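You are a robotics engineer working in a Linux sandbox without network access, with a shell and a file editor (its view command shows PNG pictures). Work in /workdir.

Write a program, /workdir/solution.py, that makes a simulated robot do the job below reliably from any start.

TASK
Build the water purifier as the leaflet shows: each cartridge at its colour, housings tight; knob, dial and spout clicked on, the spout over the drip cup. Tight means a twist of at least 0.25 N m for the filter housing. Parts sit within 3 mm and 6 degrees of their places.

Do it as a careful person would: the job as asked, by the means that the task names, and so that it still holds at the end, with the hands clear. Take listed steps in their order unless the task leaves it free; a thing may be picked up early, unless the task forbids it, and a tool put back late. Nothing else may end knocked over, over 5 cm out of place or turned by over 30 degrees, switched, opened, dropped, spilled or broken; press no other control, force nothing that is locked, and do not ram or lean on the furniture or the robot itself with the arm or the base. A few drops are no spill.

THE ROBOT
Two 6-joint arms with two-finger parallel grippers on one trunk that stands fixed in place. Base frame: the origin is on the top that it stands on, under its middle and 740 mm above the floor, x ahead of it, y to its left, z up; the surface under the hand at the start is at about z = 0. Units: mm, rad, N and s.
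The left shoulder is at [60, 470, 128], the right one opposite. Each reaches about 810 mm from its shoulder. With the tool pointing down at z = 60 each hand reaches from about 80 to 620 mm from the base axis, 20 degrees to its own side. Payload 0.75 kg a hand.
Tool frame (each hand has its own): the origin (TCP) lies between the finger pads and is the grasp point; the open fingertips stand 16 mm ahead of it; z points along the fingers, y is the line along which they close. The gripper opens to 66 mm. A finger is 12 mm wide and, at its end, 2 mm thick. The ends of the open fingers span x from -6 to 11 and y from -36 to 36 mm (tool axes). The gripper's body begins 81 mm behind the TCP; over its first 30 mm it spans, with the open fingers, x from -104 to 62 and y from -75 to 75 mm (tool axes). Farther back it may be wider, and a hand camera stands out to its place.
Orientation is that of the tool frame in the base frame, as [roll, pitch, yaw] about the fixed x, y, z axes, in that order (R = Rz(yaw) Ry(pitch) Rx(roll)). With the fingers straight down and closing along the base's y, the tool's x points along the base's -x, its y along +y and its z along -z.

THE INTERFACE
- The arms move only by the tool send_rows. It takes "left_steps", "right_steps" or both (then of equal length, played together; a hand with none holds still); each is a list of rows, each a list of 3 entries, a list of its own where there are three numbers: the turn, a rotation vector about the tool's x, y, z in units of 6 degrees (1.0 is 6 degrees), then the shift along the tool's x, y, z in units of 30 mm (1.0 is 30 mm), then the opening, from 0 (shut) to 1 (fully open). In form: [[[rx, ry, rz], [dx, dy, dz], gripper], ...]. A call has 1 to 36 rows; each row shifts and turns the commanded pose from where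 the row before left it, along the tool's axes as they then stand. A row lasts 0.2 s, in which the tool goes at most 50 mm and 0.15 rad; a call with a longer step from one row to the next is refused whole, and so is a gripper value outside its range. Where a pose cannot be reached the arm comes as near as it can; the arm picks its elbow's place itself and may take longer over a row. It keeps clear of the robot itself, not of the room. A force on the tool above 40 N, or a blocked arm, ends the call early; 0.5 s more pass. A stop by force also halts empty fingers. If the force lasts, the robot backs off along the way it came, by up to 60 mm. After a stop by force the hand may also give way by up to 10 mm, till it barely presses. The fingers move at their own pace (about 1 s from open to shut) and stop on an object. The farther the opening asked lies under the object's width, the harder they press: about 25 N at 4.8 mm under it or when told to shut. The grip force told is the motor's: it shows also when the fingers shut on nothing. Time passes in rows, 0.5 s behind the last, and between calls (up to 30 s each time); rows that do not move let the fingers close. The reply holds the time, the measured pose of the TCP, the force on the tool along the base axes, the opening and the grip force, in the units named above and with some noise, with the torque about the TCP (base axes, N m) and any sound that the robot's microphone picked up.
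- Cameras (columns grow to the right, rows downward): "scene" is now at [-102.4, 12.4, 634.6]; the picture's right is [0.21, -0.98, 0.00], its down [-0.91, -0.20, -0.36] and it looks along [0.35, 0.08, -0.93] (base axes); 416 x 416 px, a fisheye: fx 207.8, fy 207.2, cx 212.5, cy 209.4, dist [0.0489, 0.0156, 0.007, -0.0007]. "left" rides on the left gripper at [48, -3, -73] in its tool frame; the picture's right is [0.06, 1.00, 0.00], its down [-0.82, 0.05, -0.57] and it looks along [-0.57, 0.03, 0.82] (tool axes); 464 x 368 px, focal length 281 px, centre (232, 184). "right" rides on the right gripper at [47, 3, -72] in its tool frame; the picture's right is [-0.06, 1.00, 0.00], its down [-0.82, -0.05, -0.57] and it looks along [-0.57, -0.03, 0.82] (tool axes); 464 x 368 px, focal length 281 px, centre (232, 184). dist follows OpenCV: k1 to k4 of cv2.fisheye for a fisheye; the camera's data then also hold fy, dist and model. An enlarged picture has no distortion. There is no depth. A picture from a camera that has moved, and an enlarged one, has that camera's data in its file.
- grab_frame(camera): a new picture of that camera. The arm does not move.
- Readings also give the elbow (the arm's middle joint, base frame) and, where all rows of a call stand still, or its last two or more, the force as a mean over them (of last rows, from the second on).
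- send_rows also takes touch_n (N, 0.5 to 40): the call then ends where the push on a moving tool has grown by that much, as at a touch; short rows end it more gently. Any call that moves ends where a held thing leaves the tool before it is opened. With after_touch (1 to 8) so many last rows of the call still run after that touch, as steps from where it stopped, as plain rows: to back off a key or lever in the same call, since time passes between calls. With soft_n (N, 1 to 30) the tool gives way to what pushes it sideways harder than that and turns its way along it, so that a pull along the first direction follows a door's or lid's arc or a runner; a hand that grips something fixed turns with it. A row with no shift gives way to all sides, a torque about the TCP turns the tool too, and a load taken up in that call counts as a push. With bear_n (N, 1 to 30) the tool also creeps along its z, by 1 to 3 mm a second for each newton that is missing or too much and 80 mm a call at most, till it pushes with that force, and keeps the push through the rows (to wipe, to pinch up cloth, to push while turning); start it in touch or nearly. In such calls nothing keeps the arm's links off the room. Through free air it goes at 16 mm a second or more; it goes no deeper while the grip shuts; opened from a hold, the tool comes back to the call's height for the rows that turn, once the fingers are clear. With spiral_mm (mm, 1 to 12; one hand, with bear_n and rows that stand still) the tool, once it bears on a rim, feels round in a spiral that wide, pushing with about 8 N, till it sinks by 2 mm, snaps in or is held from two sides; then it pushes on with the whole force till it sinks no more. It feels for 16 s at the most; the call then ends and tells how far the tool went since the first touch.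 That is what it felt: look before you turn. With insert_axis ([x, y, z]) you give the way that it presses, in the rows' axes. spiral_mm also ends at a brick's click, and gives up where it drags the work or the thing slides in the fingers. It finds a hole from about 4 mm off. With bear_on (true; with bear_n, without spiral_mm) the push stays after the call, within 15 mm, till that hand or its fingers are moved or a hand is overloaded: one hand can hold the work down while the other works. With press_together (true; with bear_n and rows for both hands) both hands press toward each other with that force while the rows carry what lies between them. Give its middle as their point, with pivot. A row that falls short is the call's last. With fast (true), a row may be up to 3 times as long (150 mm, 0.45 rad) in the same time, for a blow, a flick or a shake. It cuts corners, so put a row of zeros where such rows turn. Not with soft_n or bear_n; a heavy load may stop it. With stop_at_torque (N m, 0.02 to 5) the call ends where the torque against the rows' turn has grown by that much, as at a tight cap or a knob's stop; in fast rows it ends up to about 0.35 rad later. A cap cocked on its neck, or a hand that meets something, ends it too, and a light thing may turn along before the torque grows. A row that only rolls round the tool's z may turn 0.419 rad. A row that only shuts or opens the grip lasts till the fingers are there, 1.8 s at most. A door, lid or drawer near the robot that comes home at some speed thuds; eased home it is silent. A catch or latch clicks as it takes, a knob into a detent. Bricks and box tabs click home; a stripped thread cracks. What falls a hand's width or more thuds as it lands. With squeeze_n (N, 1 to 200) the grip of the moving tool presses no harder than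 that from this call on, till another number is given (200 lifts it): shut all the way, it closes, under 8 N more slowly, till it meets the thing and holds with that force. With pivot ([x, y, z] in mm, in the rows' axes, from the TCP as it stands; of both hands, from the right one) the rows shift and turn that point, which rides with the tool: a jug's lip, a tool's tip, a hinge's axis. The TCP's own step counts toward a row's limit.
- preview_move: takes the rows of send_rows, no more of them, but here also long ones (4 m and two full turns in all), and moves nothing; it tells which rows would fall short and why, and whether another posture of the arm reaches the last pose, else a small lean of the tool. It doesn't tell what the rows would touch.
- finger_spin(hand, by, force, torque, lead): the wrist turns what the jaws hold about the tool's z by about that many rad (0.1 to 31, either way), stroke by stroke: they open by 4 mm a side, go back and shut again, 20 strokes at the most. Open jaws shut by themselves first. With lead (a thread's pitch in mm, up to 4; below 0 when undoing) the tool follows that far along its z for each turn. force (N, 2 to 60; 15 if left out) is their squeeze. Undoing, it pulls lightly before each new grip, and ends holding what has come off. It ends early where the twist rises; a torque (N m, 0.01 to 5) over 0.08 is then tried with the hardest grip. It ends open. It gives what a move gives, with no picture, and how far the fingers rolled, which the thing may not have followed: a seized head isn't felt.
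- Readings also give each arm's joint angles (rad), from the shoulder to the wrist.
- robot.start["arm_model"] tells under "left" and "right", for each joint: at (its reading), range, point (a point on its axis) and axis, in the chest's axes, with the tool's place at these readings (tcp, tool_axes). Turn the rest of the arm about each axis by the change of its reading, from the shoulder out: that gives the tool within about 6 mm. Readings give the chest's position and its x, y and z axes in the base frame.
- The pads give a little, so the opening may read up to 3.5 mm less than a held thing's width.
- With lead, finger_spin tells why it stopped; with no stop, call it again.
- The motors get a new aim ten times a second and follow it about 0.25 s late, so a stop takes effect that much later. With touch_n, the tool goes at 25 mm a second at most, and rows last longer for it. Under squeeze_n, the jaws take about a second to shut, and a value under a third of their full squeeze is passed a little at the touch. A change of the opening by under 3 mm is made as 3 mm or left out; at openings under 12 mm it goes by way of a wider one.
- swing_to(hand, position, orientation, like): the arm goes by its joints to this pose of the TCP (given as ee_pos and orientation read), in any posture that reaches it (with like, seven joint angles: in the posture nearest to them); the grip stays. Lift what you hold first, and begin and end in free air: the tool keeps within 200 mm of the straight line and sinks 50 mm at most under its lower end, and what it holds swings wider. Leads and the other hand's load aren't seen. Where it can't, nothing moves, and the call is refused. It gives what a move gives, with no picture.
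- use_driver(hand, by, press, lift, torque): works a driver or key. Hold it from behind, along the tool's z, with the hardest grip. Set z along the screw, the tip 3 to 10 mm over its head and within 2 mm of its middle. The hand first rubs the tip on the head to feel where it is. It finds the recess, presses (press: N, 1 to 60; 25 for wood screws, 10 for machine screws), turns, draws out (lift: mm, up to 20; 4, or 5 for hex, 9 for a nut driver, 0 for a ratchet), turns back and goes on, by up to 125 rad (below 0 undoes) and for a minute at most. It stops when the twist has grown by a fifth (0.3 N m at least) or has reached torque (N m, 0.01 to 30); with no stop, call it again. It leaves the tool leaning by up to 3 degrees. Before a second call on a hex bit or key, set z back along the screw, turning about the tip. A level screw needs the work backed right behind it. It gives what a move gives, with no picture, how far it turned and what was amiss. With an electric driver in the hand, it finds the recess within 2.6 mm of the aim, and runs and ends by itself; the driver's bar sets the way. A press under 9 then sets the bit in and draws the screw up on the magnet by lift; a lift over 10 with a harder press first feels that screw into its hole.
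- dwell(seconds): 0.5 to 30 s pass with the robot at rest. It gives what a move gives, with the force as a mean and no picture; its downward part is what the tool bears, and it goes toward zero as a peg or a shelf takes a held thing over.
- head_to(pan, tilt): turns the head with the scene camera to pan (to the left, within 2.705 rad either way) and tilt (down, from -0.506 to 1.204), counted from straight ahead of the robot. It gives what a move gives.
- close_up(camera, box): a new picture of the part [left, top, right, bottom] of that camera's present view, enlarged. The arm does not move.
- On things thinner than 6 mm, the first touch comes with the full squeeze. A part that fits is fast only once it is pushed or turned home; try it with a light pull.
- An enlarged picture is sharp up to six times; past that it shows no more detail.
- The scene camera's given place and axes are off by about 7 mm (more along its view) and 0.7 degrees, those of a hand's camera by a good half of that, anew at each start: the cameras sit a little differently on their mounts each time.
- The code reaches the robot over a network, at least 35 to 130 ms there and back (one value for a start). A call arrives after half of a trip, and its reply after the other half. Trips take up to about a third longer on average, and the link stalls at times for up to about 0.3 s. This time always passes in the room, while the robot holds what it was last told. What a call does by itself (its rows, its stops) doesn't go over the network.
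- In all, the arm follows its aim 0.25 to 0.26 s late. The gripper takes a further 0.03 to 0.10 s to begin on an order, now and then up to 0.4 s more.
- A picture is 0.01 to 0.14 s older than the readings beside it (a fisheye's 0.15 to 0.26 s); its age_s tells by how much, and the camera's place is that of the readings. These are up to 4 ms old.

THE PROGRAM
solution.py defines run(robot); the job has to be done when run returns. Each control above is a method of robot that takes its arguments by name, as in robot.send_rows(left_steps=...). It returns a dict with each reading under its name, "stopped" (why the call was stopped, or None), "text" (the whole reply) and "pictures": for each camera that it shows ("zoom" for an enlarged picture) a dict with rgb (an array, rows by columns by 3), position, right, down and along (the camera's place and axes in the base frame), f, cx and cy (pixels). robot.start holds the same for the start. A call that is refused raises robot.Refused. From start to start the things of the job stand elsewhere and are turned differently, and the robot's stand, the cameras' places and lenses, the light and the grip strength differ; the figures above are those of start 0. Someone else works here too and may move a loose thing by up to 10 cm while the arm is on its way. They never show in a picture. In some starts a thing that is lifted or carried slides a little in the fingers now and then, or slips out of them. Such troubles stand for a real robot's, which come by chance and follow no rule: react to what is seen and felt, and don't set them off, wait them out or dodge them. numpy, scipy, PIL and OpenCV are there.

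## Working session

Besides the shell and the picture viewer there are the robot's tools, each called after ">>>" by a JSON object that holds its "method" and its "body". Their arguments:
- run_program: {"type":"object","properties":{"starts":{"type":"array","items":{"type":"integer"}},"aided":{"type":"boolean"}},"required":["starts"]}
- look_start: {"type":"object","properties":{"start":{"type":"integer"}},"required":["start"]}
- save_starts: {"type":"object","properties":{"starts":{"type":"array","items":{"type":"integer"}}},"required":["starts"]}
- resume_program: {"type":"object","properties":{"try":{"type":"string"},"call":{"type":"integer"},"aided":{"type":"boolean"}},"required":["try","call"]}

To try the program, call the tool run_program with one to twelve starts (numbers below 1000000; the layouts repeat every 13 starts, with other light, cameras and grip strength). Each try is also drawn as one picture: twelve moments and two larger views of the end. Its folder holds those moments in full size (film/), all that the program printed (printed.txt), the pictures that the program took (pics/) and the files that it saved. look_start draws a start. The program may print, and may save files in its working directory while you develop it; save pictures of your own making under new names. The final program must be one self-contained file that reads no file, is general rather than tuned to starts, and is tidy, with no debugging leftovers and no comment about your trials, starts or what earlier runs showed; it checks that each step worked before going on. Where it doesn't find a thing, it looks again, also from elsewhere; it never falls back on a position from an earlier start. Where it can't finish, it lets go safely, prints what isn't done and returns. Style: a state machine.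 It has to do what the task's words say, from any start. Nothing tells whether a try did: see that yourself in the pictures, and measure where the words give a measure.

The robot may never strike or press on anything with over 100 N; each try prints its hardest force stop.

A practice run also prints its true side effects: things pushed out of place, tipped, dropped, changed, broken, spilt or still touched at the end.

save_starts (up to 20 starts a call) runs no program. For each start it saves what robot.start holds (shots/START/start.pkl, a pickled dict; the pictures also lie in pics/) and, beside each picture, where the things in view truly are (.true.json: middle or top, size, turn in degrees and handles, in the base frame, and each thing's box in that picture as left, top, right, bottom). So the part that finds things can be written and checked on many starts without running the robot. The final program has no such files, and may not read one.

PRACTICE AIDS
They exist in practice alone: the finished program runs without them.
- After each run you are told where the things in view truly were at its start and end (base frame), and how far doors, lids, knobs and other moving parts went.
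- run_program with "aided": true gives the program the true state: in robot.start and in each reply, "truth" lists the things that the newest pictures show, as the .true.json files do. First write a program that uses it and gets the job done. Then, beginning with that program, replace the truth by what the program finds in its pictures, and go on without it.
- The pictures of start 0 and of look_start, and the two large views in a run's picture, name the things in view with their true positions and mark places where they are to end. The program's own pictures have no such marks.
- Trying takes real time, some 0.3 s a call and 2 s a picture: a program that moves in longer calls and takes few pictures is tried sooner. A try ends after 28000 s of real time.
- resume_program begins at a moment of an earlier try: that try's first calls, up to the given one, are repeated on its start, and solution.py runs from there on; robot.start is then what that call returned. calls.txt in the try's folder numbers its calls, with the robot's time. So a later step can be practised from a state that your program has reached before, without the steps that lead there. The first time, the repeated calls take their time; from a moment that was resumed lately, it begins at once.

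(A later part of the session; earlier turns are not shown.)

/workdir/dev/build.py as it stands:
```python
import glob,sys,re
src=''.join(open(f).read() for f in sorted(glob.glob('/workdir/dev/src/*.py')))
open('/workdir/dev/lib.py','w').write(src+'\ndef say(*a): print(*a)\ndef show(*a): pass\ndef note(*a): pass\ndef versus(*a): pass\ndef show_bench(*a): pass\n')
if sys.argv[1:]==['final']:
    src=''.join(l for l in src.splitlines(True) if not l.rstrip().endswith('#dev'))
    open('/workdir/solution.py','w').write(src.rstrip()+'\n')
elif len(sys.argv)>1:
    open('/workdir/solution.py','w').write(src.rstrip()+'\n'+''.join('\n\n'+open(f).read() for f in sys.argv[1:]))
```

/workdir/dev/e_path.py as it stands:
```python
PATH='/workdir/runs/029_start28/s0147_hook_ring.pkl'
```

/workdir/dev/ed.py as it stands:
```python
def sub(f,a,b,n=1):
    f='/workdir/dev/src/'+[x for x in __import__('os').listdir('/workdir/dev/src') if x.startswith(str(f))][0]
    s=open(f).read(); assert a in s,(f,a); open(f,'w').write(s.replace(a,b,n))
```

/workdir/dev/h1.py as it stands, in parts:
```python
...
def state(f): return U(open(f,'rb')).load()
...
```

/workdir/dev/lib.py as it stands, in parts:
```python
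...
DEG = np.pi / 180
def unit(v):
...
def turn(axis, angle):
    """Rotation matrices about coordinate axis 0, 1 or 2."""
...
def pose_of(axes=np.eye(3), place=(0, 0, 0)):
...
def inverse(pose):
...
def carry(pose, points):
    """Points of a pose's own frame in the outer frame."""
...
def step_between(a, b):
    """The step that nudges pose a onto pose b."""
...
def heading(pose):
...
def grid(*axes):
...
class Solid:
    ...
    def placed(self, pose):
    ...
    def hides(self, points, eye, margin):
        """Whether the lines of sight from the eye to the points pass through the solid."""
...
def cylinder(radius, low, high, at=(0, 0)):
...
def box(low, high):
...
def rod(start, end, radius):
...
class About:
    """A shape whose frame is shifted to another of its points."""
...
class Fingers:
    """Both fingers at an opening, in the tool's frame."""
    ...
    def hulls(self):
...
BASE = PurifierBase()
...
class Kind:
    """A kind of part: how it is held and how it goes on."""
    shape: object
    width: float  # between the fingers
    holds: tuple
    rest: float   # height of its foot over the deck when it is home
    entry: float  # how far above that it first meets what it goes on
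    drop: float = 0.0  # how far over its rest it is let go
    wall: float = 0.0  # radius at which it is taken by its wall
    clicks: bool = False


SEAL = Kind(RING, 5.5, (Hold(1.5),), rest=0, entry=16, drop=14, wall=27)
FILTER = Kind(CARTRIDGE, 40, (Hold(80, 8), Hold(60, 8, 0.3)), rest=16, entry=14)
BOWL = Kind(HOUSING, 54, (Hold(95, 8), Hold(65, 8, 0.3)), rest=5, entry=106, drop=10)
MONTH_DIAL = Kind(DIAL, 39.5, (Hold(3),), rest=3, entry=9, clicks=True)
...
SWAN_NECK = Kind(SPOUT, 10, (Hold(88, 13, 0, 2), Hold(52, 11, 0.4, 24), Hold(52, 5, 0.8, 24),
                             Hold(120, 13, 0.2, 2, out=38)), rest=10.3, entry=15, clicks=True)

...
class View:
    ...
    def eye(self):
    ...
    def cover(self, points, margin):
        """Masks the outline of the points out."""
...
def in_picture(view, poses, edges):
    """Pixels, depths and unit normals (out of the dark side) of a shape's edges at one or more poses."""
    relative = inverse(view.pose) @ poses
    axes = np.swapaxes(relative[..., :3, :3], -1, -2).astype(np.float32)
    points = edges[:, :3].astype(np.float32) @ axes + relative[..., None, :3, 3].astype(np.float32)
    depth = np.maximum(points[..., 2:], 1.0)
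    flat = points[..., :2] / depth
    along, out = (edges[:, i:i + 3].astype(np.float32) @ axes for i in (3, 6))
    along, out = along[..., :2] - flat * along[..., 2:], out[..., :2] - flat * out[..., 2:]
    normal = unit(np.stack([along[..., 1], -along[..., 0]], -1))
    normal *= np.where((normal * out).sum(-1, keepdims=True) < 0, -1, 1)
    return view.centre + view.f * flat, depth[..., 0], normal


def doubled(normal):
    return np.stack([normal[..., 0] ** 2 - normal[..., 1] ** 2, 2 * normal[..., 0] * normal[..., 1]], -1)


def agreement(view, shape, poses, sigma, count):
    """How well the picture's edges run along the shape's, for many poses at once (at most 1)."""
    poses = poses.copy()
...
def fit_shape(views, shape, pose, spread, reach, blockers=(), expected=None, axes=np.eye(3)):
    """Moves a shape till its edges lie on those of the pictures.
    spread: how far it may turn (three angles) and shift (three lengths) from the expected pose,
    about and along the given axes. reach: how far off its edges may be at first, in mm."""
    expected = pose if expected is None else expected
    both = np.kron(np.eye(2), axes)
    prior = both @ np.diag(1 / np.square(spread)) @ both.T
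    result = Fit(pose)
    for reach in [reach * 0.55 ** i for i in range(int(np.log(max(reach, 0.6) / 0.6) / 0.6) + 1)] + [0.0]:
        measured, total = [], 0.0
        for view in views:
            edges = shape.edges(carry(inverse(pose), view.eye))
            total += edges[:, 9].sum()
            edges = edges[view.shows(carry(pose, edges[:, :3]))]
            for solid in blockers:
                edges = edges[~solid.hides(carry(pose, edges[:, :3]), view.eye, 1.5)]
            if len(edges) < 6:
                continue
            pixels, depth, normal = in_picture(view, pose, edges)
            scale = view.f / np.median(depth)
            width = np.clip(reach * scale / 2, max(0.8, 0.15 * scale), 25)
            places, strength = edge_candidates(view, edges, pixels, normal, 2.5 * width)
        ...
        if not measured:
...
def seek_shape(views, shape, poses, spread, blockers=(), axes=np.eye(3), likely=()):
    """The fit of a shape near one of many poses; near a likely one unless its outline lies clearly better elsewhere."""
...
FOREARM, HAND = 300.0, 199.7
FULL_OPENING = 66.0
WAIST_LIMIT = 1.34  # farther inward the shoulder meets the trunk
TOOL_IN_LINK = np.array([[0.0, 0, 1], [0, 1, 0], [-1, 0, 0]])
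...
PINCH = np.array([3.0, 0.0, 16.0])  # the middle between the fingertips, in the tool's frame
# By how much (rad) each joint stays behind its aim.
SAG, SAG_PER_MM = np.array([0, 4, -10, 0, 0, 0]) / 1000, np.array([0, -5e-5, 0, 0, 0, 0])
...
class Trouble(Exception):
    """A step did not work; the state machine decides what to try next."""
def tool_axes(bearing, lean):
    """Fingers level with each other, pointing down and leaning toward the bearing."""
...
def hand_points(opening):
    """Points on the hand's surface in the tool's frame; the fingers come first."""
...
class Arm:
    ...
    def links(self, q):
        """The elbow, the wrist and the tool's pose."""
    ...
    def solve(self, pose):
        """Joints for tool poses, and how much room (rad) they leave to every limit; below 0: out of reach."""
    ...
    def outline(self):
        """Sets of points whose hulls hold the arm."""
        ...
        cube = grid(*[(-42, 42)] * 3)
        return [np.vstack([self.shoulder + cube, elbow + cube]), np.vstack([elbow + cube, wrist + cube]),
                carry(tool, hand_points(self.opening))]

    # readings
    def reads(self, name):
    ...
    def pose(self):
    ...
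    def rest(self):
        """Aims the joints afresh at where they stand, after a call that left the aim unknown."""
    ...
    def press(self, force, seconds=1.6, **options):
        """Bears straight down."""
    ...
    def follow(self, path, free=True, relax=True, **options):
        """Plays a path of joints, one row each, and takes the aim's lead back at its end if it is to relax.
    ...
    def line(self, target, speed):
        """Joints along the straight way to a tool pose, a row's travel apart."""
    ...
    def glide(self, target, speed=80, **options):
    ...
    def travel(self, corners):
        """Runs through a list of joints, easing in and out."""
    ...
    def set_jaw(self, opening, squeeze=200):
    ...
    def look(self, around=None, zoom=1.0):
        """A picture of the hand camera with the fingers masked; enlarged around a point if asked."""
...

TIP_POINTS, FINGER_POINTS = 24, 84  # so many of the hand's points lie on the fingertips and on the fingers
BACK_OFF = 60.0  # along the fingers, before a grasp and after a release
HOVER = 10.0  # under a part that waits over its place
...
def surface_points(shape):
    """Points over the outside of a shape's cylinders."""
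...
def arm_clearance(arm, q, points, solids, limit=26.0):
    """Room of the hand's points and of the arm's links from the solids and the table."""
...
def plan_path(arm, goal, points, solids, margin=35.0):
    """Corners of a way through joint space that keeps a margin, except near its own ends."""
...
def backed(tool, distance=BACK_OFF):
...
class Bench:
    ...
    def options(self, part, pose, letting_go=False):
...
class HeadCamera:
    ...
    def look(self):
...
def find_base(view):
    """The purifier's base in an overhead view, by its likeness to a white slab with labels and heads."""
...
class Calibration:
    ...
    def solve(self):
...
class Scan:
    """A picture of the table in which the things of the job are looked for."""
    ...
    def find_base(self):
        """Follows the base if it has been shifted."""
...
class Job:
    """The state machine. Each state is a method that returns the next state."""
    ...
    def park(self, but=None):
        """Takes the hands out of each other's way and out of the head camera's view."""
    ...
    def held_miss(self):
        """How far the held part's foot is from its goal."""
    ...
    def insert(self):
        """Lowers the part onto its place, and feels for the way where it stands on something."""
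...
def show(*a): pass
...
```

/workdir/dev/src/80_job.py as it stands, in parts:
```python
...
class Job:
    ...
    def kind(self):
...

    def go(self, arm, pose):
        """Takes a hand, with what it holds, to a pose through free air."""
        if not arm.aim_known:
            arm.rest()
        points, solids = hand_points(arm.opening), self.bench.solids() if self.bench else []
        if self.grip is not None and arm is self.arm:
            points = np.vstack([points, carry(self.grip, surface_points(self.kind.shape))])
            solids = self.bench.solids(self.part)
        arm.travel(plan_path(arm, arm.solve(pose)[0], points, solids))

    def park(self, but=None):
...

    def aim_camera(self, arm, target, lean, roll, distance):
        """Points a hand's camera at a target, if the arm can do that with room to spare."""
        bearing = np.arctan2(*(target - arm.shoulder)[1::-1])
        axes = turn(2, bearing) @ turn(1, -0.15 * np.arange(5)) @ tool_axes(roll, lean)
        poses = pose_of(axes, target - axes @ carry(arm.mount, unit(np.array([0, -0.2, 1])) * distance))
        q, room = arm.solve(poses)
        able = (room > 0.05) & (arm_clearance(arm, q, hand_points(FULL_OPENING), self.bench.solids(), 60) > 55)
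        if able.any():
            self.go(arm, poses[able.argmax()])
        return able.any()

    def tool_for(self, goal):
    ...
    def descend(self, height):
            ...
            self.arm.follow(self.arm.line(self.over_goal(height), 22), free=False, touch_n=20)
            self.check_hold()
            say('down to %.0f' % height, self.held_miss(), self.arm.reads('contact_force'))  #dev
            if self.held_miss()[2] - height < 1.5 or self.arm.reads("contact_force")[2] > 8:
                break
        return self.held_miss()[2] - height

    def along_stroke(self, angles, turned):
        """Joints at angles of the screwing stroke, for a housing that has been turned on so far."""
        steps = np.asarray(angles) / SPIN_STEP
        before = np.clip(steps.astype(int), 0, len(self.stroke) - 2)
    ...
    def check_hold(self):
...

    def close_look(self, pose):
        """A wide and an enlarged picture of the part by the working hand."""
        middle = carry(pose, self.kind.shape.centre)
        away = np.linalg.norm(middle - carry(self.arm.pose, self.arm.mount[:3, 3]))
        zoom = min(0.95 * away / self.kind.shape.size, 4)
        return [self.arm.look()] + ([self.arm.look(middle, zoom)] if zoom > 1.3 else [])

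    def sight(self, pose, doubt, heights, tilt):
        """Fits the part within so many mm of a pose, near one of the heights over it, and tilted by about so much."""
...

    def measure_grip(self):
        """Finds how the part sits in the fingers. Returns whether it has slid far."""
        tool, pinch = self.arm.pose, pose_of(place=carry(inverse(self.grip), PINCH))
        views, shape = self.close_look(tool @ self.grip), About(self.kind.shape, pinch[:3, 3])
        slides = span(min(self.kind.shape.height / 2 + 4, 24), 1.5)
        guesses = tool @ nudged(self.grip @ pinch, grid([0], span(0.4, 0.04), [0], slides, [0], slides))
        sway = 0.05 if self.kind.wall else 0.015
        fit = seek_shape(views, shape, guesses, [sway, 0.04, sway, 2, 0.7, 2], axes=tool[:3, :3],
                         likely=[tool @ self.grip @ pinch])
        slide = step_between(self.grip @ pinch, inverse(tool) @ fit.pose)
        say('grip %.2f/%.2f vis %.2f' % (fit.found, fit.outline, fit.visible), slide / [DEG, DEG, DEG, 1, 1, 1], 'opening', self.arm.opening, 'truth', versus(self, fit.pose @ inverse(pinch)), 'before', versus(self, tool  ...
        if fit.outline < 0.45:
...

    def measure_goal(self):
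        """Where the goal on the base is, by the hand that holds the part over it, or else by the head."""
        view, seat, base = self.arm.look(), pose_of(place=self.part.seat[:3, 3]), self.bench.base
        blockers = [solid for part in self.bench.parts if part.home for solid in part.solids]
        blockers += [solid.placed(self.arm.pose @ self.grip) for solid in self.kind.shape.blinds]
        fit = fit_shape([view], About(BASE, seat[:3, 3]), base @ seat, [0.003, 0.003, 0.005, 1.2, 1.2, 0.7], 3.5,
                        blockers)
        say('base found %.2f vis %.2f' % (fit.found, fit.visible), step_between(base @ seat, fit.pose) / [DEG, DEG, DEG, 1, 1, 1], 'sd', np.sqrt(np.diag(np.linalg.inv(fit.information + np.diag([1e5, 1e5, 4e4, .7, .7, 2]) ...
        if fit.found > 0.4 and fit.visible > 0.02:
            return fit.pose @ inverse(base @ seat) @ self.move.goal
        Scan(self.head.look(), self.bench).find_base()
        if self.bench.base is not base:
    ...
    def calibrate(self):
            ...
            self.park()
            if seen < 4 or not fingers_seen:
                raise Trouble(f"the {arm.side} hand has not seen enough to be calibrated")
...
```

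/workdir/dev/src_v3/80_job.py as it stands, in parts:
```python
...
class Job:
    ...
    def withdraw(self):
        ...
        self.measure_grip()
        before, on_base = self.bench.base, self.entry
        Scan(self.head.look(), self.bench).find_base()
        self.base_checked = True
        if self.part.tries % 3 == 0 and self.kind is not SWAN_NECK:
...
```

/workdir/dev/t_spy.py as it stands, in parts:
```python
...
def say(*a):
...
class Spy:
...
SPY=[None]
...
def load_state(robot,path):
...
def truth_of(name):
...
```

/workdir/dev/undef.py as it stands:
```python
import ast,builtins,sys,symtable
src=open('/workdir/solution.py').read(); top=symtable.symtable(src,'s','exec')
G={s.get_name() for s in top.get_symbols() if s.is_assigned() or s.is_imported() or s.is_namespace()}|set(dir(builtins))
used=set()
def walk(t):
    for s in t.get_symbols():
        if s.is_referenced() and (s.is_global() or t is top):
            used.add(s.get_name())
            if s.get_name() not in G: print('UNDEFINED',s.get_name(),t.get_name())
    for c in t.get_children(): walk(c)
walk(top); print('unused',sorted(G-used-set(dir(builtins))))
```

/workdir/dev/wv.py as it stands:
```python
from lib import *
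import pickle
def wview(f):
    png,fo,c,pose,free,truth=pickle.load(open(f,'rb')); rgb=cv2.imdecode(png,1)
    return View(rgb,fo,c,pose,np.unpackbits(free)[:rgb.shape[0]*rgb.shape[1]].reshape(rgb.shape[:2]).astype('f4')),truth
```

```bash
cd /workdir/dev; cat h1.py; cat p2.py; ls ../runs/036_start1009/s*.pkl | sed -n '1,5p'; grep -n 'send_rows\|grab' ../runs/036_start1001/texts.txt | sed -n '16,34p' | cut -c1-90
```

```text
from lib import *
import pickle,glob,re,sys,os
np.set_printoptions(precision=2,suppress=True,linewidth=200)
src=open('t_spy.py').read()
exec(src[src.index('def _shared'):src.index('def save_state')]); exec(src[src.index('def true_pose'):src.index('def versus')])
SPY=[None]; Spy=type('Spy',(),{})
class U(_U):
    def find_class(s,m,n): return globals()[n] if n in globals() and not m.startswith(('numpy','scipy')) else super().find_class(m,n)
from wv import wview
def state(f): return U(open(f,'rb')).load()
def cases(pattern,name):
    for d in sorted(glob.glob('/workdir/runs/'+pattern)):
        S=sorted(glob.glob(d+'/s[0-9]*.pkl'),key=os.path.getmtime); N=[int(f.split('/')[-1][1:5]) for f in S]; base=None
        for w in sorted(glob.glob(d+'/w[0-9]*.pkl')):
            n=int(w.split('/')[-1][1:5]); T=pickle.load(open(w,'rb'))[-1] or []
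            base=next((t for t in T if 'base' in t['name']),base)
            if 'bench' in w: continue
            f=[s for s,k in zip(S,N) if k<n][-1]; job=state(f)[0]
            if job.part is None or not job.part.name.startswith(name): continue
            fix=job.bench.base@inverse(true_pose(base)); view=wview(w)[0]
            near=job.part.pose if job.grip is None else view.pose@inverse(job.arm.mount)@job.grip
            ts=[t for t in T if t['name']==true_name(job.part)]
            if not ts or near is None: continue
            t=min(ts,key=lambda t:np.linalg.norm(carry(fix,t['centre'])-near[:3,3]))
            yield w,job,view,t,fix,near
def draw(view,items,scale=1.0,gain=1.0):
    im=view.rgb; im=(im-im.mean())*gain+im.mean()+15
    im=cv2.resize(im.clip(0,255).astype('u1'),None,fx=scale,fy=scale,interpolation=cv2.INTER_CUBIC)
    for shape,pose in items:
        e=shape.edges(carry(inverse(pose),view.eye))[::2]; P=carry(pose,e[:,:3]); u=view.project(P)[0]
        for a,w,ok in zip(u,e[:,9],view.shows(P)):
            if ok: cv2.circle(im,tuple(((a*scale-.5)*8).astype(int).tolist()),6,(255,0,0) if w>.9 else (0,255,0),-1,cv2.LINE_AA,3)
    return im
def sheet(ims,cols):
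    ims=ims+[ims[0]*0]*(-len(ims)%cols); cv2.imwrite('/tmp/a.png',np.vstack([np.hstack(ims[i:i+cols]) for i in range(0,len(ims),cols)])[...,::-1])
if __name__=='__main__':
    C=[c for c in cases('029*','filter') if 'base' not in c[0]]
    print(len(C))
    ims=[]
    for w,job,view,t,fix,near in C[::len(C)//12][:12]:
        print(w[14:],t['tilt'],t['centre']); ims.append(draw(view,[],0.8,2.0))
    sheet(ims,4)
from p1 import *
import lib
lib.say=lambda *a:0
rig=FakeRig(st)
def bench_for(k):
    v=layout(k)['scene']; tp,B=true_parts(truth(k)); b=Bench(rig.arms,B); sc=Scan(v,b); b.fixtures+=sc.find_leaflet()
    for p,q in zip(b.parts,tp): p.pose=q.pose
    b.stands[PEG_BLOCK]=level(tp[-1].pose@inverse(SPOUT_ON_PEG)); b.stands[RING_BOARD]=pose_of(turn(2,np.arctan2(*(tp[2].pose-tp[0].pose)[1::-1,3])),(*tp[1].pose[:2,3],0))
    return b
if __name__=='__main__':
  print({k.width:len(grasps_of(k)[0]) for k in (FILTER,BOWL,SWAN_NECK)})
  for k in map(int,sys.argv[1:]):
    b=bench_for(k); out=[]; t0=time.time()
    for p in b.parts:
        s=p.name[:2] if p.name[-1] in '123e' and 'grille' not in p.name else p.name.split()[-1][:3]
        for n in range(5):
            try: m=b.plan(p)
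            except Trouble as e: s+=' FAIL'; break
            g=inverse(p.pose)@m.take
            s+=' %s%.1f/%d'%(m.arm.side[0],m.merit,angle_between(g[:3,2],-UP)/DEG)+('' if p.kind is not SWAN_NECK else 'h%d'%g[2,3]); p.pose=m.goal
            if m.final: break
            s+='>' if p.kind is not SWAN_NECK else '>%d'%(heading(inverse(b.base@p.seat)@m.goal)/DEG)
        p.pose=b.base@p.seat; p.home=True
        if p.kind is BOWL:
            try: a,stv=b.plan_stroke(p); s+=' [%s%d,%d]'%(a.side[0],len(stv)*7.5,angle_between(stv[0][:3,2],-UP)/DEG+.5)
            except Trouble: s+=' [FAIL]'
        out.append(s)
    print(k,' | '.join(out),round(time.time()-t0),flush=True)
../runs/036_start1009/s0000_orient.pkl
../runs/036_start1009/s0015_calibrate.pkl
../runs/036_start1009/s0047_survey.pkl
../runs/036_start1009/s0055_plan.pkl
../runs/036_start1009/s0055_retreat.pkl
55:28 grab_frame {'camera': 'left'} None 
57:29 send_rows {'left_steps': 17} 61.5 left joints allow a turn about the tool's z of: [2
58:30 grab_frame {'camera': 'right'} None 
59:31 send_rows {'right_steps': 18} 66.1 right joints allow a turn about the tool's z of: 
60:32 grab_frame {'camera': 'right'} None 
62:33 send_rows {'right_steps': 14} 70.1 right joints allow a turn about the tool's z of: 
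63:34 grab_frame {'camera': 'right'} None 
65:35 send_rows {'right_steps': 15} 74.1 right joints allow a turn about the tool's z of: 
66:36 grab_frame {'camera': 'right'} None 
68:37 send_rows {'right_steps': 19} 78.9 right joints allow a turn about the tool's z of: 
73:40 grab_frame {'camera': 'scene'} None 
103:49 grab_frame {'camera': 'left'} None 
104:50 send_rows {'left_steps': 16} 98.5 left joints allow a turn about the tool's z of: [
105:51 grab_frame {'camera': 'left'} None 
107:52 send_rows {'left_steps': 16} 102.7 left joints allow a turn about the tool's z of: 
108:53 grab_frame {'camera': 'left'} None 
110:54 send_rows {'left_steps': 27} 109.0 left joints allow a turn about the tool's z of: 
111:55 grab_frame {'camera': 'left'} None 
113:56 send_rows {'left_steps': 36} 117.1 left joints allow a turn about the tool's z of: 
```

```bash
cd /workdir/dev; timeout 500 python3 p2.py 8 0 3 9; cat > x.py <<'E'
from h1 import *
job=state('../runs/036_start1009/s0055_plan.pkl')[0]; b=job.bench; p=job.part
print(b.base[:3,3],heading(b.base)/DEG,(b.base@p.seat)[:3,3],[a.offsets for a in b.arms],[a.shoulder for a in b.arms])
def t(tag):
    o=b.options(p,b.base@p.seat,True); print(tag,[np.round(x[1],1) for x in o])
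t('all')
for q in b.parts[:13]: q.pose=None
b.stands={}
t('no loose')
b.fixtures=b.fixtures[4:]
for q in b.parts[6:9]+[b.parts[11]]: q.pose=b.base@q.seat
t('real')
E
python3 x.py
```

```text
{40: 50, 54: 50, 10: 649}
8 se l1.3/0 | se l1.3/0 | se l0.8/0 | se r2.1/15 | ca r2.1/0 | me r1.9/24 | fi r1.8/15 [l277,0] | fi r1.3/48 [l277,0] | fi r1.4/30 [l277,0] | dia r0.5/36> l1.9/15 | kno l1.1/7 | cup r2.4/0> l0.5/37 | gri l1.3/30 | col r0.9/24> r-0.1/43 | spo r0.1/65h51 13
0 se l0.9/7 | se l1.2/0 | se l0.9/0 | se r2.4/0 | ca r2.2/0 | me r1.8/23 | fi r1.9/7 [r277,0] | fi r1.1/56 [r277,0] | fi r1.3/75> r1.5/23 [l277,0] | dia r1.2/7 | kno r1.6/30> l2.0/23 | cup r2.2/7> l1.3/37 | gri l1.6/15 | col l0.6/43 | spo r0.9/22h122>-15 l1.0/37h88 13
3 se l0.3/7 | se l1.2/0 | se l1.5/0 | se r1.5/37 | ca r1.8/23 | me r1.9/30 | fi r1.5/24 [l277,0] | fi r0.8/30 [l97,8] | fi r1.2/47 [l277,0] | dia r1.5/23 | kno r1.7/23 | cup r1.7/23 | gri l2.2/0 | col l1.7/15 | spo r0.9/42h88 7
9 se l0.8/0 | se l1.2/0 | se l1.1/0 | se r1.9/23 | ca r2.2/0 | me r2.2/15 | fi r1.9/7 [r277,0] | fi r0.9/48 [r277,0] | fi r1.5/36 [l277,0] | dia r1.6/15 | kno r2.1/23 | cup r2.0/15 | gri l2.1/7> r1.1/30 | col l1.5/30 | spo r1.4/30h92>90 l1.4/30h92 10
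[263.94  42.56   0.  ] 179.98263052658797 [136.93   7.6   26.  ] [array([ 0.02,  0.01,  0.  , -0.05, -0.01,  0.04]), array([-0.01,  0.  , -0.01,  0.  ,  0.05,  0.  ])] [array([ 59.18, 468.74, 128.36]), array([  62.53, -469.34,  126.45])]
all [array([-inf, -inf, -inf, -inf, -inf, -inf, -inf, -inf, -inf, -inf, -inf, -inf, -inf, -inf, -inf]), array([-inf, -inf, -inf, -inf, -inf, -inf, -inf, -inf, -inf, -inf, -inf, -inf, -inf, -inf, -inf])]
no loose [array([-inf, -inf, -inf, -inf, -inf, -inf, -inf, -inf, -inf, -inf, -inf, -inf, -inf, -inf, -inf]), array([-inf, -inf, -inf, -inf, -inf, -inf, -inf, -inf, -inf, -inf, -inf, -inf, -inf, -inf, -inf])]
real [array([-inf, -inf, -inf, -inf, -inf, -inf, -inf,   0., -inf, -inf, -inf, -inf, -inf, -inf, -inf]), array([-inf, -inf, -inf, -inf, -inf, -inf, -inf, -inf, -inf, -inf, -inf, -inf, -inf, -inf, -inf])]
```

```bash
cd /workdir/dev; cat > e5.py <<'E'
def run(robot):
    SPY[0]=Spy(robot); job=Job(SPY[0]); job.park()
    for arm in job.rig.arms:
        say(arm.side,robot.start['arm_model'][arm.side]['range'],arm.told_shoulder)
        for y,z,lean in ((0,40,0),(0,150,0),(0,300,0),(100,40,0),(200,40,0),(-60,40,0),(0,40,30),(0,40,60)):
            poses=[arm.read_pose]+[pose_of(tool_axes(-arm.sign*np.pi/2,lean*DEG),(x,y*arm.sign,z)) for x in range(280,40,-8)]
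            rows=[]
            for a,b in zip(poses,poses[1:]):
                s=step_between(np.eye(4),inverse(a)@b); rows.append([(s[:3]/(6*DEG)).tolist(),(s[3:]/30).tolist(),1.0])
            r=robot.preview_move(**{arm.side+'_steps':rows})
            say(y,z,lean,r['text'][:420].replace('\n','|'))
            say('   waists',arm.solve(np.array(poses[1:]))[0][8:24,0].round(3).tolist())
E
python3 build.py t_spy.py e5.py
```

```text
(no output)
```

>>> {"method": "run_program", "body": {"starts": [8]}}

```text
start 8: the program ran to its end; ended at 9 s after 20 calls; force stops 0; side effects: none; picture: runs/037_start8/film.png
truly, at the start (base frame, mm): purifier base middle [265.0, 42.0, 28.0], turned -179.0 degrees; sealing ring middle [303.0, 270.0, 17.0], turned -61.0 degrees; sediment cartridge middle [181.0, -259.0, 48.0], turned -74.0 degrees; sealing ring middle [259.0, 348.0, 17.0], turned -61.0 degrees; carbon cartridge middle [310.0, -446.0, 48.0], turned 37.0 degrees; sealing ring middle [215.0, 427.0, 17.0], turned -61.0 degrees; membrane cartridge middle [257.0, -288.0, 48.0], turned -115.0 degrees; spout collar middle [217.0, 168.0, 5.0], turned -49.0 degrees; drip cup middle [215.0, -374.0, 11.0], turned 154.0 degrees; drip grille middle [396.0, 353.0, 5.0], turned -85.0 degrees; filter housing middle [383.0, -158.0, 29.0], turned -57.0 degrees; filter housing middle [429.0, -303.0, 29.0], turned 160.0 degrees; filter housing middle [444.0, -401.0, 57.0], turned -96.0 degrees; swan-neck spout middle [251.0, -159.0, 73.0], turned -117.0 degrees; flow knob middle [281.0, -84.0, 10.0], turned 46.0 degrees; month dial middle [127.0, -136.0, 7.0], turned 40.0 degrees
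truly, at the end (base frame, mm): purifier base middle [265.0, 42.0, 28.0], turned -179.0 degrees; sealing ring middle [303.0, 270.0, 17.0], turned -61.0 degrees; sediment cartridge middle [181.0, -259.0, 48.0], turned -74.0 degrees; sealing ring middle [259.0, 348.0, 17.0], turned -61.0 degrees; carbon cartridge middle [310.0, -446.0, 48.0], turned 37.0 degrees; sealing ring middle [215.0, 427.0, 17.0], turned -61.0 degrees; membrane cartridge middle [257.0, -288.0, 48.0], turned -115.0 degrees; spout collar middle [217.0, 168.0, 5.0], turned -49.0 degrees; drip cup middle [215.0, -374.0, 11.0], turned 154.0 degrees; drip grille middle [396.0, 353.0, 5.0], turned -85.0 degrees; filter housing middle [383.0, -158.0, 29.0], turned -57.0 degrees; filter housing middle [429.0, -303.0, 29.0], turned 160.0 degrees; filter housing middle [444.0, -401.0, 57.0], turned -96.0 degrees; swan-neck spout middle [251.0, -159.0, 73.0], turned -117.0 degrees; flow knob middle [281.0, -84.0, 10.0], turned 46.0 degrees; month dial middle [127.0, -136.0, 7.0], turned 40.0 degrees
```

```bash
cd /workdir/runs; head -17 037_start8/log.txt | cut -c1-420
```

```text
left [[-3.05433, 3.05433], [-1.81514, 1.22173], [0.0, 0.0], [0.03491, 3.10669], [-3.05433, 3.05433], [-1.8326, 2.19911], [-3.05433, 3.05433]] [ 60.  470.1 128. ]
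0 40 0 left hand would fall short: row 16, 17, 18, 19, 20, 21, 22, 23, 24, 25, 26, 27, 28, 29, 30 (row 16: the arm would meet the robot's body; short by 7.0 mm and 0.0 rad; no clear posture reaches the last pose from here)
   waists [1.25, 1.266, 1.281, 1.297, 1.313, 1.329, 1.345, 1.361, 1.378, 1.394, 1.411, 1.427, 1.444, 1.461, 1.477, 1.494]
0 150 0 left hand would fall short: row 16, 17, 18, 19, 20, 21, 22, 23, 24, 25, 26, 27, 28, 29, 30 (row 16: the arm would meet the robot's body; short by 9.0 mm and 0.0 rad; no clear posture reaches the last pose from here)
   waists [1.25, 1.266, 1.281, 1.297, 1.313, 1.329, 1.345, 1.361, 1.378, 1.394, 1.411, 1.427, 1.444, 1.461, 1.477, 1.494]
0 300 0 left hand would fall short: row 1, 2, 3, 4, 5, 6, 7, 8, 9, 10, 11, 12, 13, 14, 15, 16, 17, 18, 19, 20, 21, 22, 23, 24, 25, 26, 27, 28, 29, 30 (row 1: joint 5 at its end (1 is at the shoulder); short by 43.0 mm and 0.14 rad; no clear posture reaches the last pose from here)
   waists [1.25, 1.266, 1.281, 1.297, 1.313, 1.329, 1.345, 1.361, 1.378, 1.394, 1.411, 1.427, 1.444, 1.461, 1.477, 1.494]
100 40 0 left hand would fall short: row 1, 2, 3, 4, 5, 6, 13, 14, 15, 16, 17, 18, 19, 20, 21, 22, 23, 24, 25, 26, 27, 28, 29, 30 (row 1: joint 2 at its end (1 is at the shoulder); short by 18.0 mm and 0.035 rad; no clear posture reaches the last pose from here)
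   waists [1.304, 1.317, 1.33, 1.343, 1.357, 1.37, 1.384, 1.397, 1.411, 1.425, 1.438, 1.452, 1.466, 1.48, 1.494, 1.508]
200 40 0 left hand would fall short: row 1, 2, 3, 4, 5, 6, 7, 8, 9, 10, 11, 12, 13, 14, 15, 16, 17, 18, 19, 20, 21, 22, 23, 24, 25, 26, 27, 28, 29, 30 (row 1: the arm is stretched; short by 136.0 mm and 0.279 rad; no clear posture reaches the last pose from here)
   waists [1.342, 1.353, 1.365, 1.376, 1.388, 1.399, 1.411, 1.423, 1.434, 1.446, 1.458, 1.47, 1.481, 1.493, 1.505, 1.517]
-60 40 0 left hand would fall short: row 18, 19, 20, 21, 22, 23, 24, 25, 26, 27, 28, 29, 30 (row 18: the arm would meet the robot's body; short by 9.0 mm and 0.0 rad; no clear posture reaches the last pose from here)
   waists [1.207, 1.224, 1.242, 1.259, 1.277, 1.295, 1.313, 1.332, 1.35, 1.369, 1.388, 1.406, 1.426, 1.445, 1.464, 1.483]
0 40 30 left hand would fall short: row 1, 2, 3, 4, 13, 14, 15, 16, 17, 18, 19, 20, 21, 22, 23, 24, 25, 26, 27, 28, 29, 30 (row 1: joint 2 at its end (1 is at the shoulder); short by 12.0 mm and 0.035 rad; no clear posture reaches the last pose from here)
   waists [1.304, 1.317, 1.33, 1.343, 1.357, 1.37, 1.384, 1.397, 1.411, 1.424, 1.438, 1.452, 1.466, 1.48, 1.494, 1.508]
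0 40 60 left hand would fall short: row 1, 2, 3, 4, 5, 6, 7, 8, 9, 10, 11, 12, 13, 14, 15, 16, 17, 18, 19, 20, 21, 22, 23, 24, 25, 26, 27, 28, 29, 30 (row 1: joint 5 at its end (1 is at the shoulder); short by 93.0 mm and 0.297 rad; no clear posture reaches the last pose from here)
   waists [1.333, 1.345, 1.356, 1.368, 1.38, 1.392, 1.404, 1.417, 1.429, 1.441, 1.453, 1.465, 1.478, 1.49, 1.502, 1.515]
```

```bash
cd /workdir/dev; cat e_path.py; echo "PATH='/workdir/runs/036_start1002/s0118_insert.pkl'" > e_path.py; cat > e6.py <<'E'
def run(robot):
    job,state=load_state(robot,PATH); arm=job.arm
    job.insert()
    for f in (12,18,25,30):
        if 'snap' in job.rig.sounds: break
        st=arm.press(f); arm.look(); say('press',f,st,job.held_miss(),arm.reads('contact_force'),job.rig.sounds,truth_of('swan-neck spout'))
    about=pose_of(place=job.goal[:3,3])
    t0=arm.pose
    for a in (4,8,12,16,20):
        st=arm.follow(arm.line(about@pose_of(turn(2,-a*DEG))@inverse(about)@t0,20),free=False); arm.look()
        say('swivel',a,st,step_between(t0,arm.pose),arm.reads('contact_force'),arm.reads('moment'),truth_of('swan-neck spout'))
    arm.set_jaw(30); arm.glide(backed(arm.pose)); arm.look(); say(truth_of('swan-neck spout'))
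E
python3 build.py t_spy.py e_path.py e6.py
```

```text
PATH='/workdir/runs/029_start28/s0147_hook_ring.pkl'
```

>>> {"method": "resume_program", "body": {"try": "036_start1002", "call": 118, "aided": true}}

```text
start 1002: the program ran to its end; ended at 215 s after 30 calls; force stops 0; side effects: none; picture: runs/038_start1002/film.png
truly, at the start (base frame, mm): purifier base middle [243.0, -8.0, 28.0], turned 87.0 degrees; sealing ring middle [394.0, 171.0, 17.0], turned -93.0 degrees; sediment cartridge middle [325.0, -387.0, 48.0], turned -77.0 degrees; sealing ring middle [399.0, 260.0, 17.0], turned -93.0 degrees; carbon cartridge middle [311.0, -448.0, 48.0], turned -93.0 degrees; sealing ring middle [404.0, 350.0, 17.0], turned -93.0 degrees; membrane cartridge middle [344.0, -317.0, 48.0], turned 93.0 degrees; spout collar middle [487.0, -50.0, 5.0], turned 112.0 degrees; drip cup middle [196.0, -439.0, 11.0], turned 104.0 degrees; drip grille middle [504.0, 209.0, 5.0], turned -167.0 degrees; filter housing middle [457.0, -195.0, 29.0], turned 67.0 degrees; filter housing middle [453.0, -311.0, 29.0], turned 4.0 degrees; filter housing middle [415.0, -480.0, 29.0], turned 157.0 degrees; swan-neck spout middle [291.0, -237.0, 73.0], turned -80.0 degrees; flow knob middle [476.0, -382.0, 10.0], turned 127.0 degrees; month dial middle [126.0, -290.0, 7.0], turned 80.0 degrees
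truly, at the end (base frame, mm): purifier base middle [243.0, -8.0, 28.0], turned 87.0 degrees; sealing ring middle [394.0, 171.0, 17.0], turned -93.0 degrees; sealing ring middle [399.0, 260.0, 17.0], turned -93.0 degrees; sealing ring middle [404.0, 350.0, 17.0], turned -93.0 degrees; spout collar middle [216.0, 120.0, 31.0], turned 96.0 degrees; drip cup middle [196.0, -439.0, 11.0], turned 104.0 degrees; drip grille middle [504.0, 209.0, 5.0], turned -167.0 degrees; filter housing middle [457.0, -195.0, 29.0], turned 67.0 degrees; filter housing middle [453.0, -311.0, 29.0], turned 4.0 degrees; filter housing middle [415.0, -480.0, 29.0], turned 157.0 degrees; swan-neck spout middle [221.0, 150.0, 99.0], turned 170.0 degrees; flow knob middle [476.0, -382.0, 10.0], turned 127.0 degrees; month dial middle [126.0, -290.0, 7.0], turned 80.0 degrees; ribbed board middle [399.0, 260.0, 7.0], turned -93.0 degrees; peg block middle [313.0, -234.0, 14.0], turned -80.0 degrees
```

```bash
cd /workdir/runs; cat 038*/log.txt | cut -c1-260
```

```text
centred 0.5 [ 0.24  0.31 15.63]
down to 5 [-0.6  -0.21  4.32] [1.6, 3.3, -0.6]
down to 1 [ 0.   -1.66 -0.01] [1.0, 2.3, 0.2]
press 12 None [-0.23  5.41 -0.37] [0.1, 1.2, 2.2] [] [158.  33.] z[36.0, 163.0] tilt 1 yaw 88 base [243.0, -8.0, 28.0] 87.0
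press 18 None [ 0.66 13.81 -0.85] [-2.8, -8.4, -2.8] [] [161.  33.] z[31.0, 163.0] tilt 5 yaw 90 base [243.0, -8.0, 28.0] 87.0
press 25 None [ 2.11 23.6  -8.41] [2.3, 4.2, 1.9] [] [162.  34.] z[31.0, 163.0] tilt 5 yaw 90 base [243.0, -8.0, 28.0] 87.0
   ! 133 None ['heard: snap']
press 30 None [  3.17  35.34 -22.82] [-0.7, -4.9, 0.5] ['snap'] [158.  34.] z[35.0, 161.0] tilt 1 yaw 90 base [243.0, -8.0, 28.0] 87.0
swivel 4 None [ 0.    0.   -0.07  1.15 -0.17  0.19] [1.9, 3.0, 2.1] [-0.15, 0.05, 0.15] [157.  34.] z[36.0, 161.0] tilt 0 yaw 90 base [243.0, -8.0, 28.0] 87.0
swivel 8 None [ 0.    0.   -0.14  2.52  0.02  0.17] [0.1, 1.9, -0.6] [-0.09, -0.08, 0.02] [157.  34.] z[36.0, 161.0] tilt 0 yaw 90 base [243.0, -8.0, 28.0] 87.0
swivel 12 None [ 0.   -0.   -0.21  3.28 -0.01  0.13] [3.3, 9.8, 5.4] [-0.23, 0.05, 0.01] [157.  34.] z[36.0, 161.0] tilt 0 yaw 90 base [243.0, -8.0, 28.0] 87.0
   ! 142 None ['heard: pop']
swivel 16 None [ 0.   -0.   -0.28  4.5  -0.31  0.27] [1.6, 5.3, 0.9] [0.01, 0.02, 0.0] [158.  32.] z[36.0, 162.0] tilt 0 yaw 87 base [243.0, -8.0, 28.0] 87.0
swivel 20 None [-0.    0.   -0.35  5.51 -1.09  0.25] [0.2, -1.3, 0.5] [-0.08, -0.02, 0.0] [157.  30.] z[36.0, 162.0] tilt 0 yaw 83 base [243.0, -8.0, 28.0] 87.0
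   ! 146 None ['heard: snap']
[157.  30.] z[36.0, 161.0] tilt 0 yaw 83 base [243.0, -8.0, 28.0] 87.0
```

```bash
cd /workdir/dev; cp -r src src_v4; cat > e.py <<'E'
from ed import sub
sub(40,'WAIST_LIMIT = 1.34  # farther inward the shoulder meets the trunk','WAIST_LIMIT = 1.37  # about here the shoulder meets the trunk')
sub(40,'''        return [np.vstack([self.shoulder + cube, elbow + cube]), np.vstack([elbow + cube, wrist + cube]),
                carry(tool, hand_points(self.opening))]
''','''        hand = Fingers(self.opening).hulls() + [hand_points(self.opening)[FINGER_POINTS:]]
        return [np.vstack([self.shoulder + cube, elbow + cube]), np.vstack([elbow + cube, wrist + cube])] + [
            carry(tool, points) for points in hand]

    def solids(self):
        elbow, wrist, tool = self.links(self.joints)
        side = self.opening / 2
        hand = [box((-113, -75, -137), (62, 75, -70)), box((-27, -side - 50, -70), (27, side + 50, -25)),
                box((-15, -side - 16, -25), (18, side + 16, 16)), cylinder(42, -HAND - 40, -100)]
        return [rod(self.shoulder, elbow, 48), rod(elbow, wrist, 42)] + [solid.placed(tool) for solid in hand]
''')
sub(50,'''TIP_POINTS, FINGER_POINTS = 24, 84  # so many of the hand's points lie on the fingertips and on the fingers
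''','')
sub(40,'''# By how much (rad) each''','''TIP_POINTS, FINGER_POINTS = 24, 84  # so many of the hand's points lie on the fingertips and on the fingers
# By how much (rad) each''')
sub(80,'''    def go(self, arm, pose):
        """Takes a hand, with what it holds, to a pose through free air."""
        if not arm.aim_known:
            arm.rest()
        points, solids = hand_points(arm.opening), self.bench.solids() if self.bench else []
        if self.grip is not None and arm is self.arm:
            points = np.vstack([points, carry(self.grip, surface_points(self.kind.shape))])
            solids = self.bench.solids(self.part)
        arm.travel(plan_path(arm, arm.solve(pose)[0], points, solids))
''','''    def other(self, arm):
        return self.rig.arms[arm is self.rig.arms[0]]

    def obstacles(self, arm):
        solids = self.other(arm).solids()
        if self.grip is None:
            return solids + (self.bench.solids() if self.bench else [])
        if arm is not self.arm:
            solids += [solid.placed(self.arm.pose @ self.grip) for solid in self.kind.shape.solids]
        return solids + self.bench.solids(self.part)

    def go(self, arm, pose):
        """Takes a hand, with what it holds, to a pose through free air."""
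        if not arm.aim_known:
            arm.rest()
        points = hand_points(arm.opening)
        if self.grip is not None and arm is self.arm:
            points = np.vstack([points, carry(self.grip, surface_points(self.kind.shape))])
        arm.travel(plan_path(arm, arm.solve(pose)[0], points, self.obstacles(arm)))
''')
sub(80,'''    def aim_camera(self, arm, target, lean, roll, distance):
        """Points a hand's camera at a target, if the arm can do that with room to spare."""
        bearing = np.arctan2(*(target - arm.shoulder)[1::-1])
        axes = turn(2, bearing) @ turn(1, -0.15 * np.arange(5)) @ tool_axes(roll, lean)
        poses = pose_of(axes, target - axes @ carry(arm.mount, unit(np.array([0, -0.2, 1])) * distance))
        q, room = arm.solve(poses)
        able = (room > 0.05) & (arm_clearance(arm, q, hand_points(FULL_OPENING), self.bench.solids(), 60) > 55)
        if able.any():
            self.go(arm, poses[able.argmax()])
        return able.any()
''','''    def viewpoints(self, arm, target, axes, distances):
        """Of the tool poses that point the camera at a target, those that the arm can take with room to spare."""
        ahead = carry(arm.mount, unit(np.array([0, -0.2, 1])) * distances[:, None])
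        poses = pose_of(axes, target - (axes @ ahead[..., None])[..., 0])
        poses = poses[arm.solve(poses)[1] > 0.05]
        return poses[arm_clearance(arm, arm.solve(poses)[0], hand_points(FULL_OPENING), self.obstacles(arm), 60) > 55]

    def aim_camera(self, arm, target, lean, roll, distance):
        """Points a hand's camera at a target, about as asked. Returns whether the arm can do that."""
        bearing = np.arctan2(*(target - arm.shoulder)[1::-1])
        rolled, farther, pitch = grid((1, 0.8), (0, 50, -30), 0.15 * np.arange(5)).T
        axes = turn(2, bearing) @ turn(1, -pitch) @ tool_axes(roll * rolled, lean)
        poses = self.viewpoints(arm, target, axes, distance + farther)
        if len(poses):
            self.go(arm, poses[0])
        return len(poses) > 0
''')
sub(80,'''    def sight(self, pose, doubt, heights, tilt):''','''    def side_look(self):
        """The free hand's picture of the held part, as nearly along the fingers' line as it can be had."""
        arm, shape, held = self.other(self.arm), self.kind.shape, self.arm.pose @ self.grip
        target, marks = carry(held, shape.centre * 0.8), carry(held, surface_points(shape)[::3])
        bearings, leans, distances = grid(np.arange(0, 360, 12) * DEG, (0.2, 0.45, 0.7, 0.95), (240, 310, 400, 520)).T
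        poses = self.viewpoints(arm, target, tool_axes(bearings, leans), distances)
        if not len(poses):
            return []
        blockers = self.bench.solids(self.part) + self.arm.solids()

        def merit(pose):
            eye = carry(pose, arm.mount[:3, 3])
            hidden = np.any([solid.hides(marks, eye, 2.0) for solid in blockers], 0)
            across = abs(unit(eye - target) @ self.arm.pose[:3, 1])
            return (1 - np.average(hidden, weights=np.exp(-marks[:, 2] / 60))) * (0.3 + across) - np.linalg.norm(
                eye - target) / 1500

        self.go(arm, max(poses, key=merit))
        wide, view = arm.look(), arm.close_look(target, 1.3 * shape.size)[-1]
        self.park(but=self.arm)
        for points in self.arm.outline():
            wide.cover(points, 4), view.cover(points, 4 * view.f / wide.f)
        base, about = self.goal @ inverse(self.move.goal) @ self.bench.base, pose_of(place=self.part.seat[:3, 3])
        fit = self.fit_base(wide, base, [0.003, 0.003, 0.005, 2, 2, 1])
        if fit:
            view.pose = base @ inverse(fit) @ view.pose
        return [view]

    def fit_base(self, view, base, spread):
        """The pose of the base in a picture of the part's seat, or None."""
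        seat = pose_of(place=self.part.seat[:3, 3])
        blockers = [solid for part in self.bench.parts if part.home for solid in part.solids]
        blockers += [solid.placed(self.arm.pose @ self.grip) for solid in self.kind.shape.blinds]
        fit = fit_shape([view], About(BASE, seat[:3, 3]), base @ seat, spread, 3.5, blockers)
        say('base found %.2f vis %.2f' % (fit.found, fit.visible), step_between(base @ seat, fit.pose) / [DEG, DEG, DEG, 1, 1, 1], 'sd', np.sqrt(np.diag(np.linalg.inv(fit.information + np.diag([1e5, 1e5, 4e4, .7, .7, 2]))))[3:]); show('base', view, [(About(BASE, seat[:3, 3]), fit.pose)])  #dev
        return fit.pose @ inverse(seat) if fit.found > 0.4 and fit.visible > 0.02 else None

    def sight(self, pose, doubt, heights, tilt):''')
sub(80,'''        wide, view = arm.look(), arm.close_look(target, 1.3 * shape.size)[-1]
''','''        views = arm.close_look(target, 1.2 * shape.size)
''')
sub(80,'''        for points in self.arm.outline():
            wide.cover(points, 4), view.cover(points, 4 * view.f / wide.f)
        base, about = self.goal @ inverse(self.move.goal) @ self.bench.base, pose_of(place=self.part.seat[:3, 3])
        fit = self.fit_base(wide, base, [0.003, 0.003, 0.005, 2, 2, 1])
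        if fit:
            view.pose = base @ inverse(fit) @ view.pose
        return [view]
''','''        for view in views:
            for points in self.arm.outline():
                view.cover(points, view.f / 70)
        base = self.goal @ inverse(self.move.goal) @ self.bench.base
        seen = self.fit_base(views[0], base, [0.003, 0.003, 0.005, 2, 2, 1])
        if seen is not None:
            views[-1].pose = base @ inverse(seen) @ views[-1].pose
        return views[-1:]
''')
sub(80,'''    def close_look(self, pose):
        """A wide and an enlarged picture of the part by the working hand."""
        middle = carry(pose, self.kind.shape.centre)
        away = np.linalg.norm(middle - carry(self.arm.pose, self.arm.mount[:3, 3]))
        zoom = min(0.95 * away / self.kind.shape.size, 4)
        return [self.arm.look()] + ([self.arm.look(middle, zoom)] if zoom > 1.3 else [])
''','''    def close_look(self, pose):
        return self.arm.close_look(carry(pose, self.kind.shape.centre), self.kind.shape.size)
''')
sub(40,'''        return view


def camera_pose''','''        return view

    def close_look(self, middle, size):
        """A wide picture, and an enlarged one of a thing unless it fills the wide one."""
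        zoom = min(0.95 * np.linalg.norm(middle - carry(self.pose, self.mount[:3, 3])) / size, 4)
        return [self.look()] + ([self.look(middle, zoom)] if zoom > 1.3 else [])


def camera_pose''')
sub(80,'''        views, shape = self.close_look(tool @ self.grip), About(self.kind.shape, pinch[:3, 3])
''','''        views = (self.side_look() if self.kind.long else []) + self.close_look(tool @ self.grip)
        shape = About(self.kind.shape, pinch[:3, 3])
''')
sub(80,'''        fit = seek_shape(views, shape, guesses, [sway, 0.04, sway, 2, 0.7, 2], axes=tool[:3, :3],
                         likely=[tool @ self.grip @ pinch])
''','''        fit = seek_shape(views, shape, guesses, [sway, 0.04, sway, 2, 0.7, 2], self.bench.solids(self.part),
                         tool[:3, :3], [tool @ self.grip @ pinch])
''')
sub(80,'''show('grip', views[-1], [(shape, fit.pose)])  #dev''','''show('grip', views[-1], [(shape, fit.pose)]); self.kind.long and show('side', views[0], [(shape, fit.pose)])  #dev''')
sub(80,'''        view, seat, base = self.arm.look(), pose_of(place=self.part.seat[:3, 3]), self.bench.base
        blockers = [solid for part in self.bench.parts if part.home for solid in part.solids]
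        blockers += [solid.placed(self.arm.pose @ self.grip) for solid in self.kind.shape.blinds]
        fit = fit_shape([view], About(BASE, seat[:3, 3]), base @ seat, [0.003, 0.003, 0.005, 1.2, 1.2, 0.7], 3.5,
                        blockers)
''','''        base = self.bench.base
        seen = self.fit_base(self.arm.look(), base, [0.003, 0.003, 0.005, 1.2, 1.2, 0.7])
''')
s=open('src/80_job.py').read(); i=s.index("        say('base found",s.index('def measure_goal')); j=s.index('        Scan(self.head.look(), self.bench).find_base()',i)
open('src/80_job.py','w').write(s[:i]+'''        if seen is not None:
            return seen @ inverse(base) @ self.move.goal
'''+s[j:])
sub(80,'''        self.check_hold()
        self.measure_grip()
        return self.bring

    # states: putting''','''        self.check_hold()
        if not self.kind.long:
            self.measure_grip()
        return self.bring

    # states: putting''')
sub(80,'''        self.check_hold()
        if self.measure_grip():
            raise Trouble(f"the {self.part.name} has slid in the fingers")
        if not self.entry:
            return self.set_down
        self.goal = self.measure_goal()
        return self.hook_ring if self.kind is SEAL else self.insert
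''','''        self.check_hold()
        if self.entry:
            self.goal = self.measure_goal()
        if self.measure_grip():
            raise Trouble(f"the {self.part.name} has slid in the fingers")
        if not self.entry:
            return self.set_down
        return self.hook_ring if self.kind is SEAL else self.insert
''')
sub(20,'''    clicks: bool = False

''','''    clicks: bool = False
    long: bool = False  # whether the hand that holds it sees too little of it

''')
sub(20,'rest=5, entry=106, drop=10)','rest=5, entry=106, drop=10, long=True)')
sub(20,'rest=10.3, entry=15, clicks=True)','rest=10.3, entry=15, clicks=True, long=True)')
sub(80,'if seen < 4 or not fingers_seen:','if seen < 4 - bool(self.false_starts) or not fingers_seen:')
E
python3 e.py; python3 build.py; python3 undef.py; grep -n "self.goal" src/80_job.py | head -40
```

```text
unused ['io', 'run', 'sys', 'wrap']
21:        self.goal = None  # where it is to go, as the hand's camera has it
91:        return shifted(self.tool_for(self.goal), UP * height)
128:        return (self.arm.pose @ self.grip)[:3, 3] - self.goal[:3, 3]
164:        base = self.goal @ inverse(self.move.goal) @ self.bench.base
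336:        self.goal = self.move.goal
345:            self.goal = self.measure_goal()
359:        arm, tool = self.arm, self.tool_for(self.goal)
360:        side = unit((carry(tool, PINCH) - self.goal[:3, 3]) * (1, 1, 0))
395:                self.goal = shifted(self.goal, self.held_miss() * (1, 1, 0))
418:            fit = self.sight(self.goal, 6, heights, 0.11 if self.kind.wall else 0.02)
419:            part.pose, miss = fit.pose, step_between(self.goal, fit.pose)
546:                self.goal = self.move.goal
```

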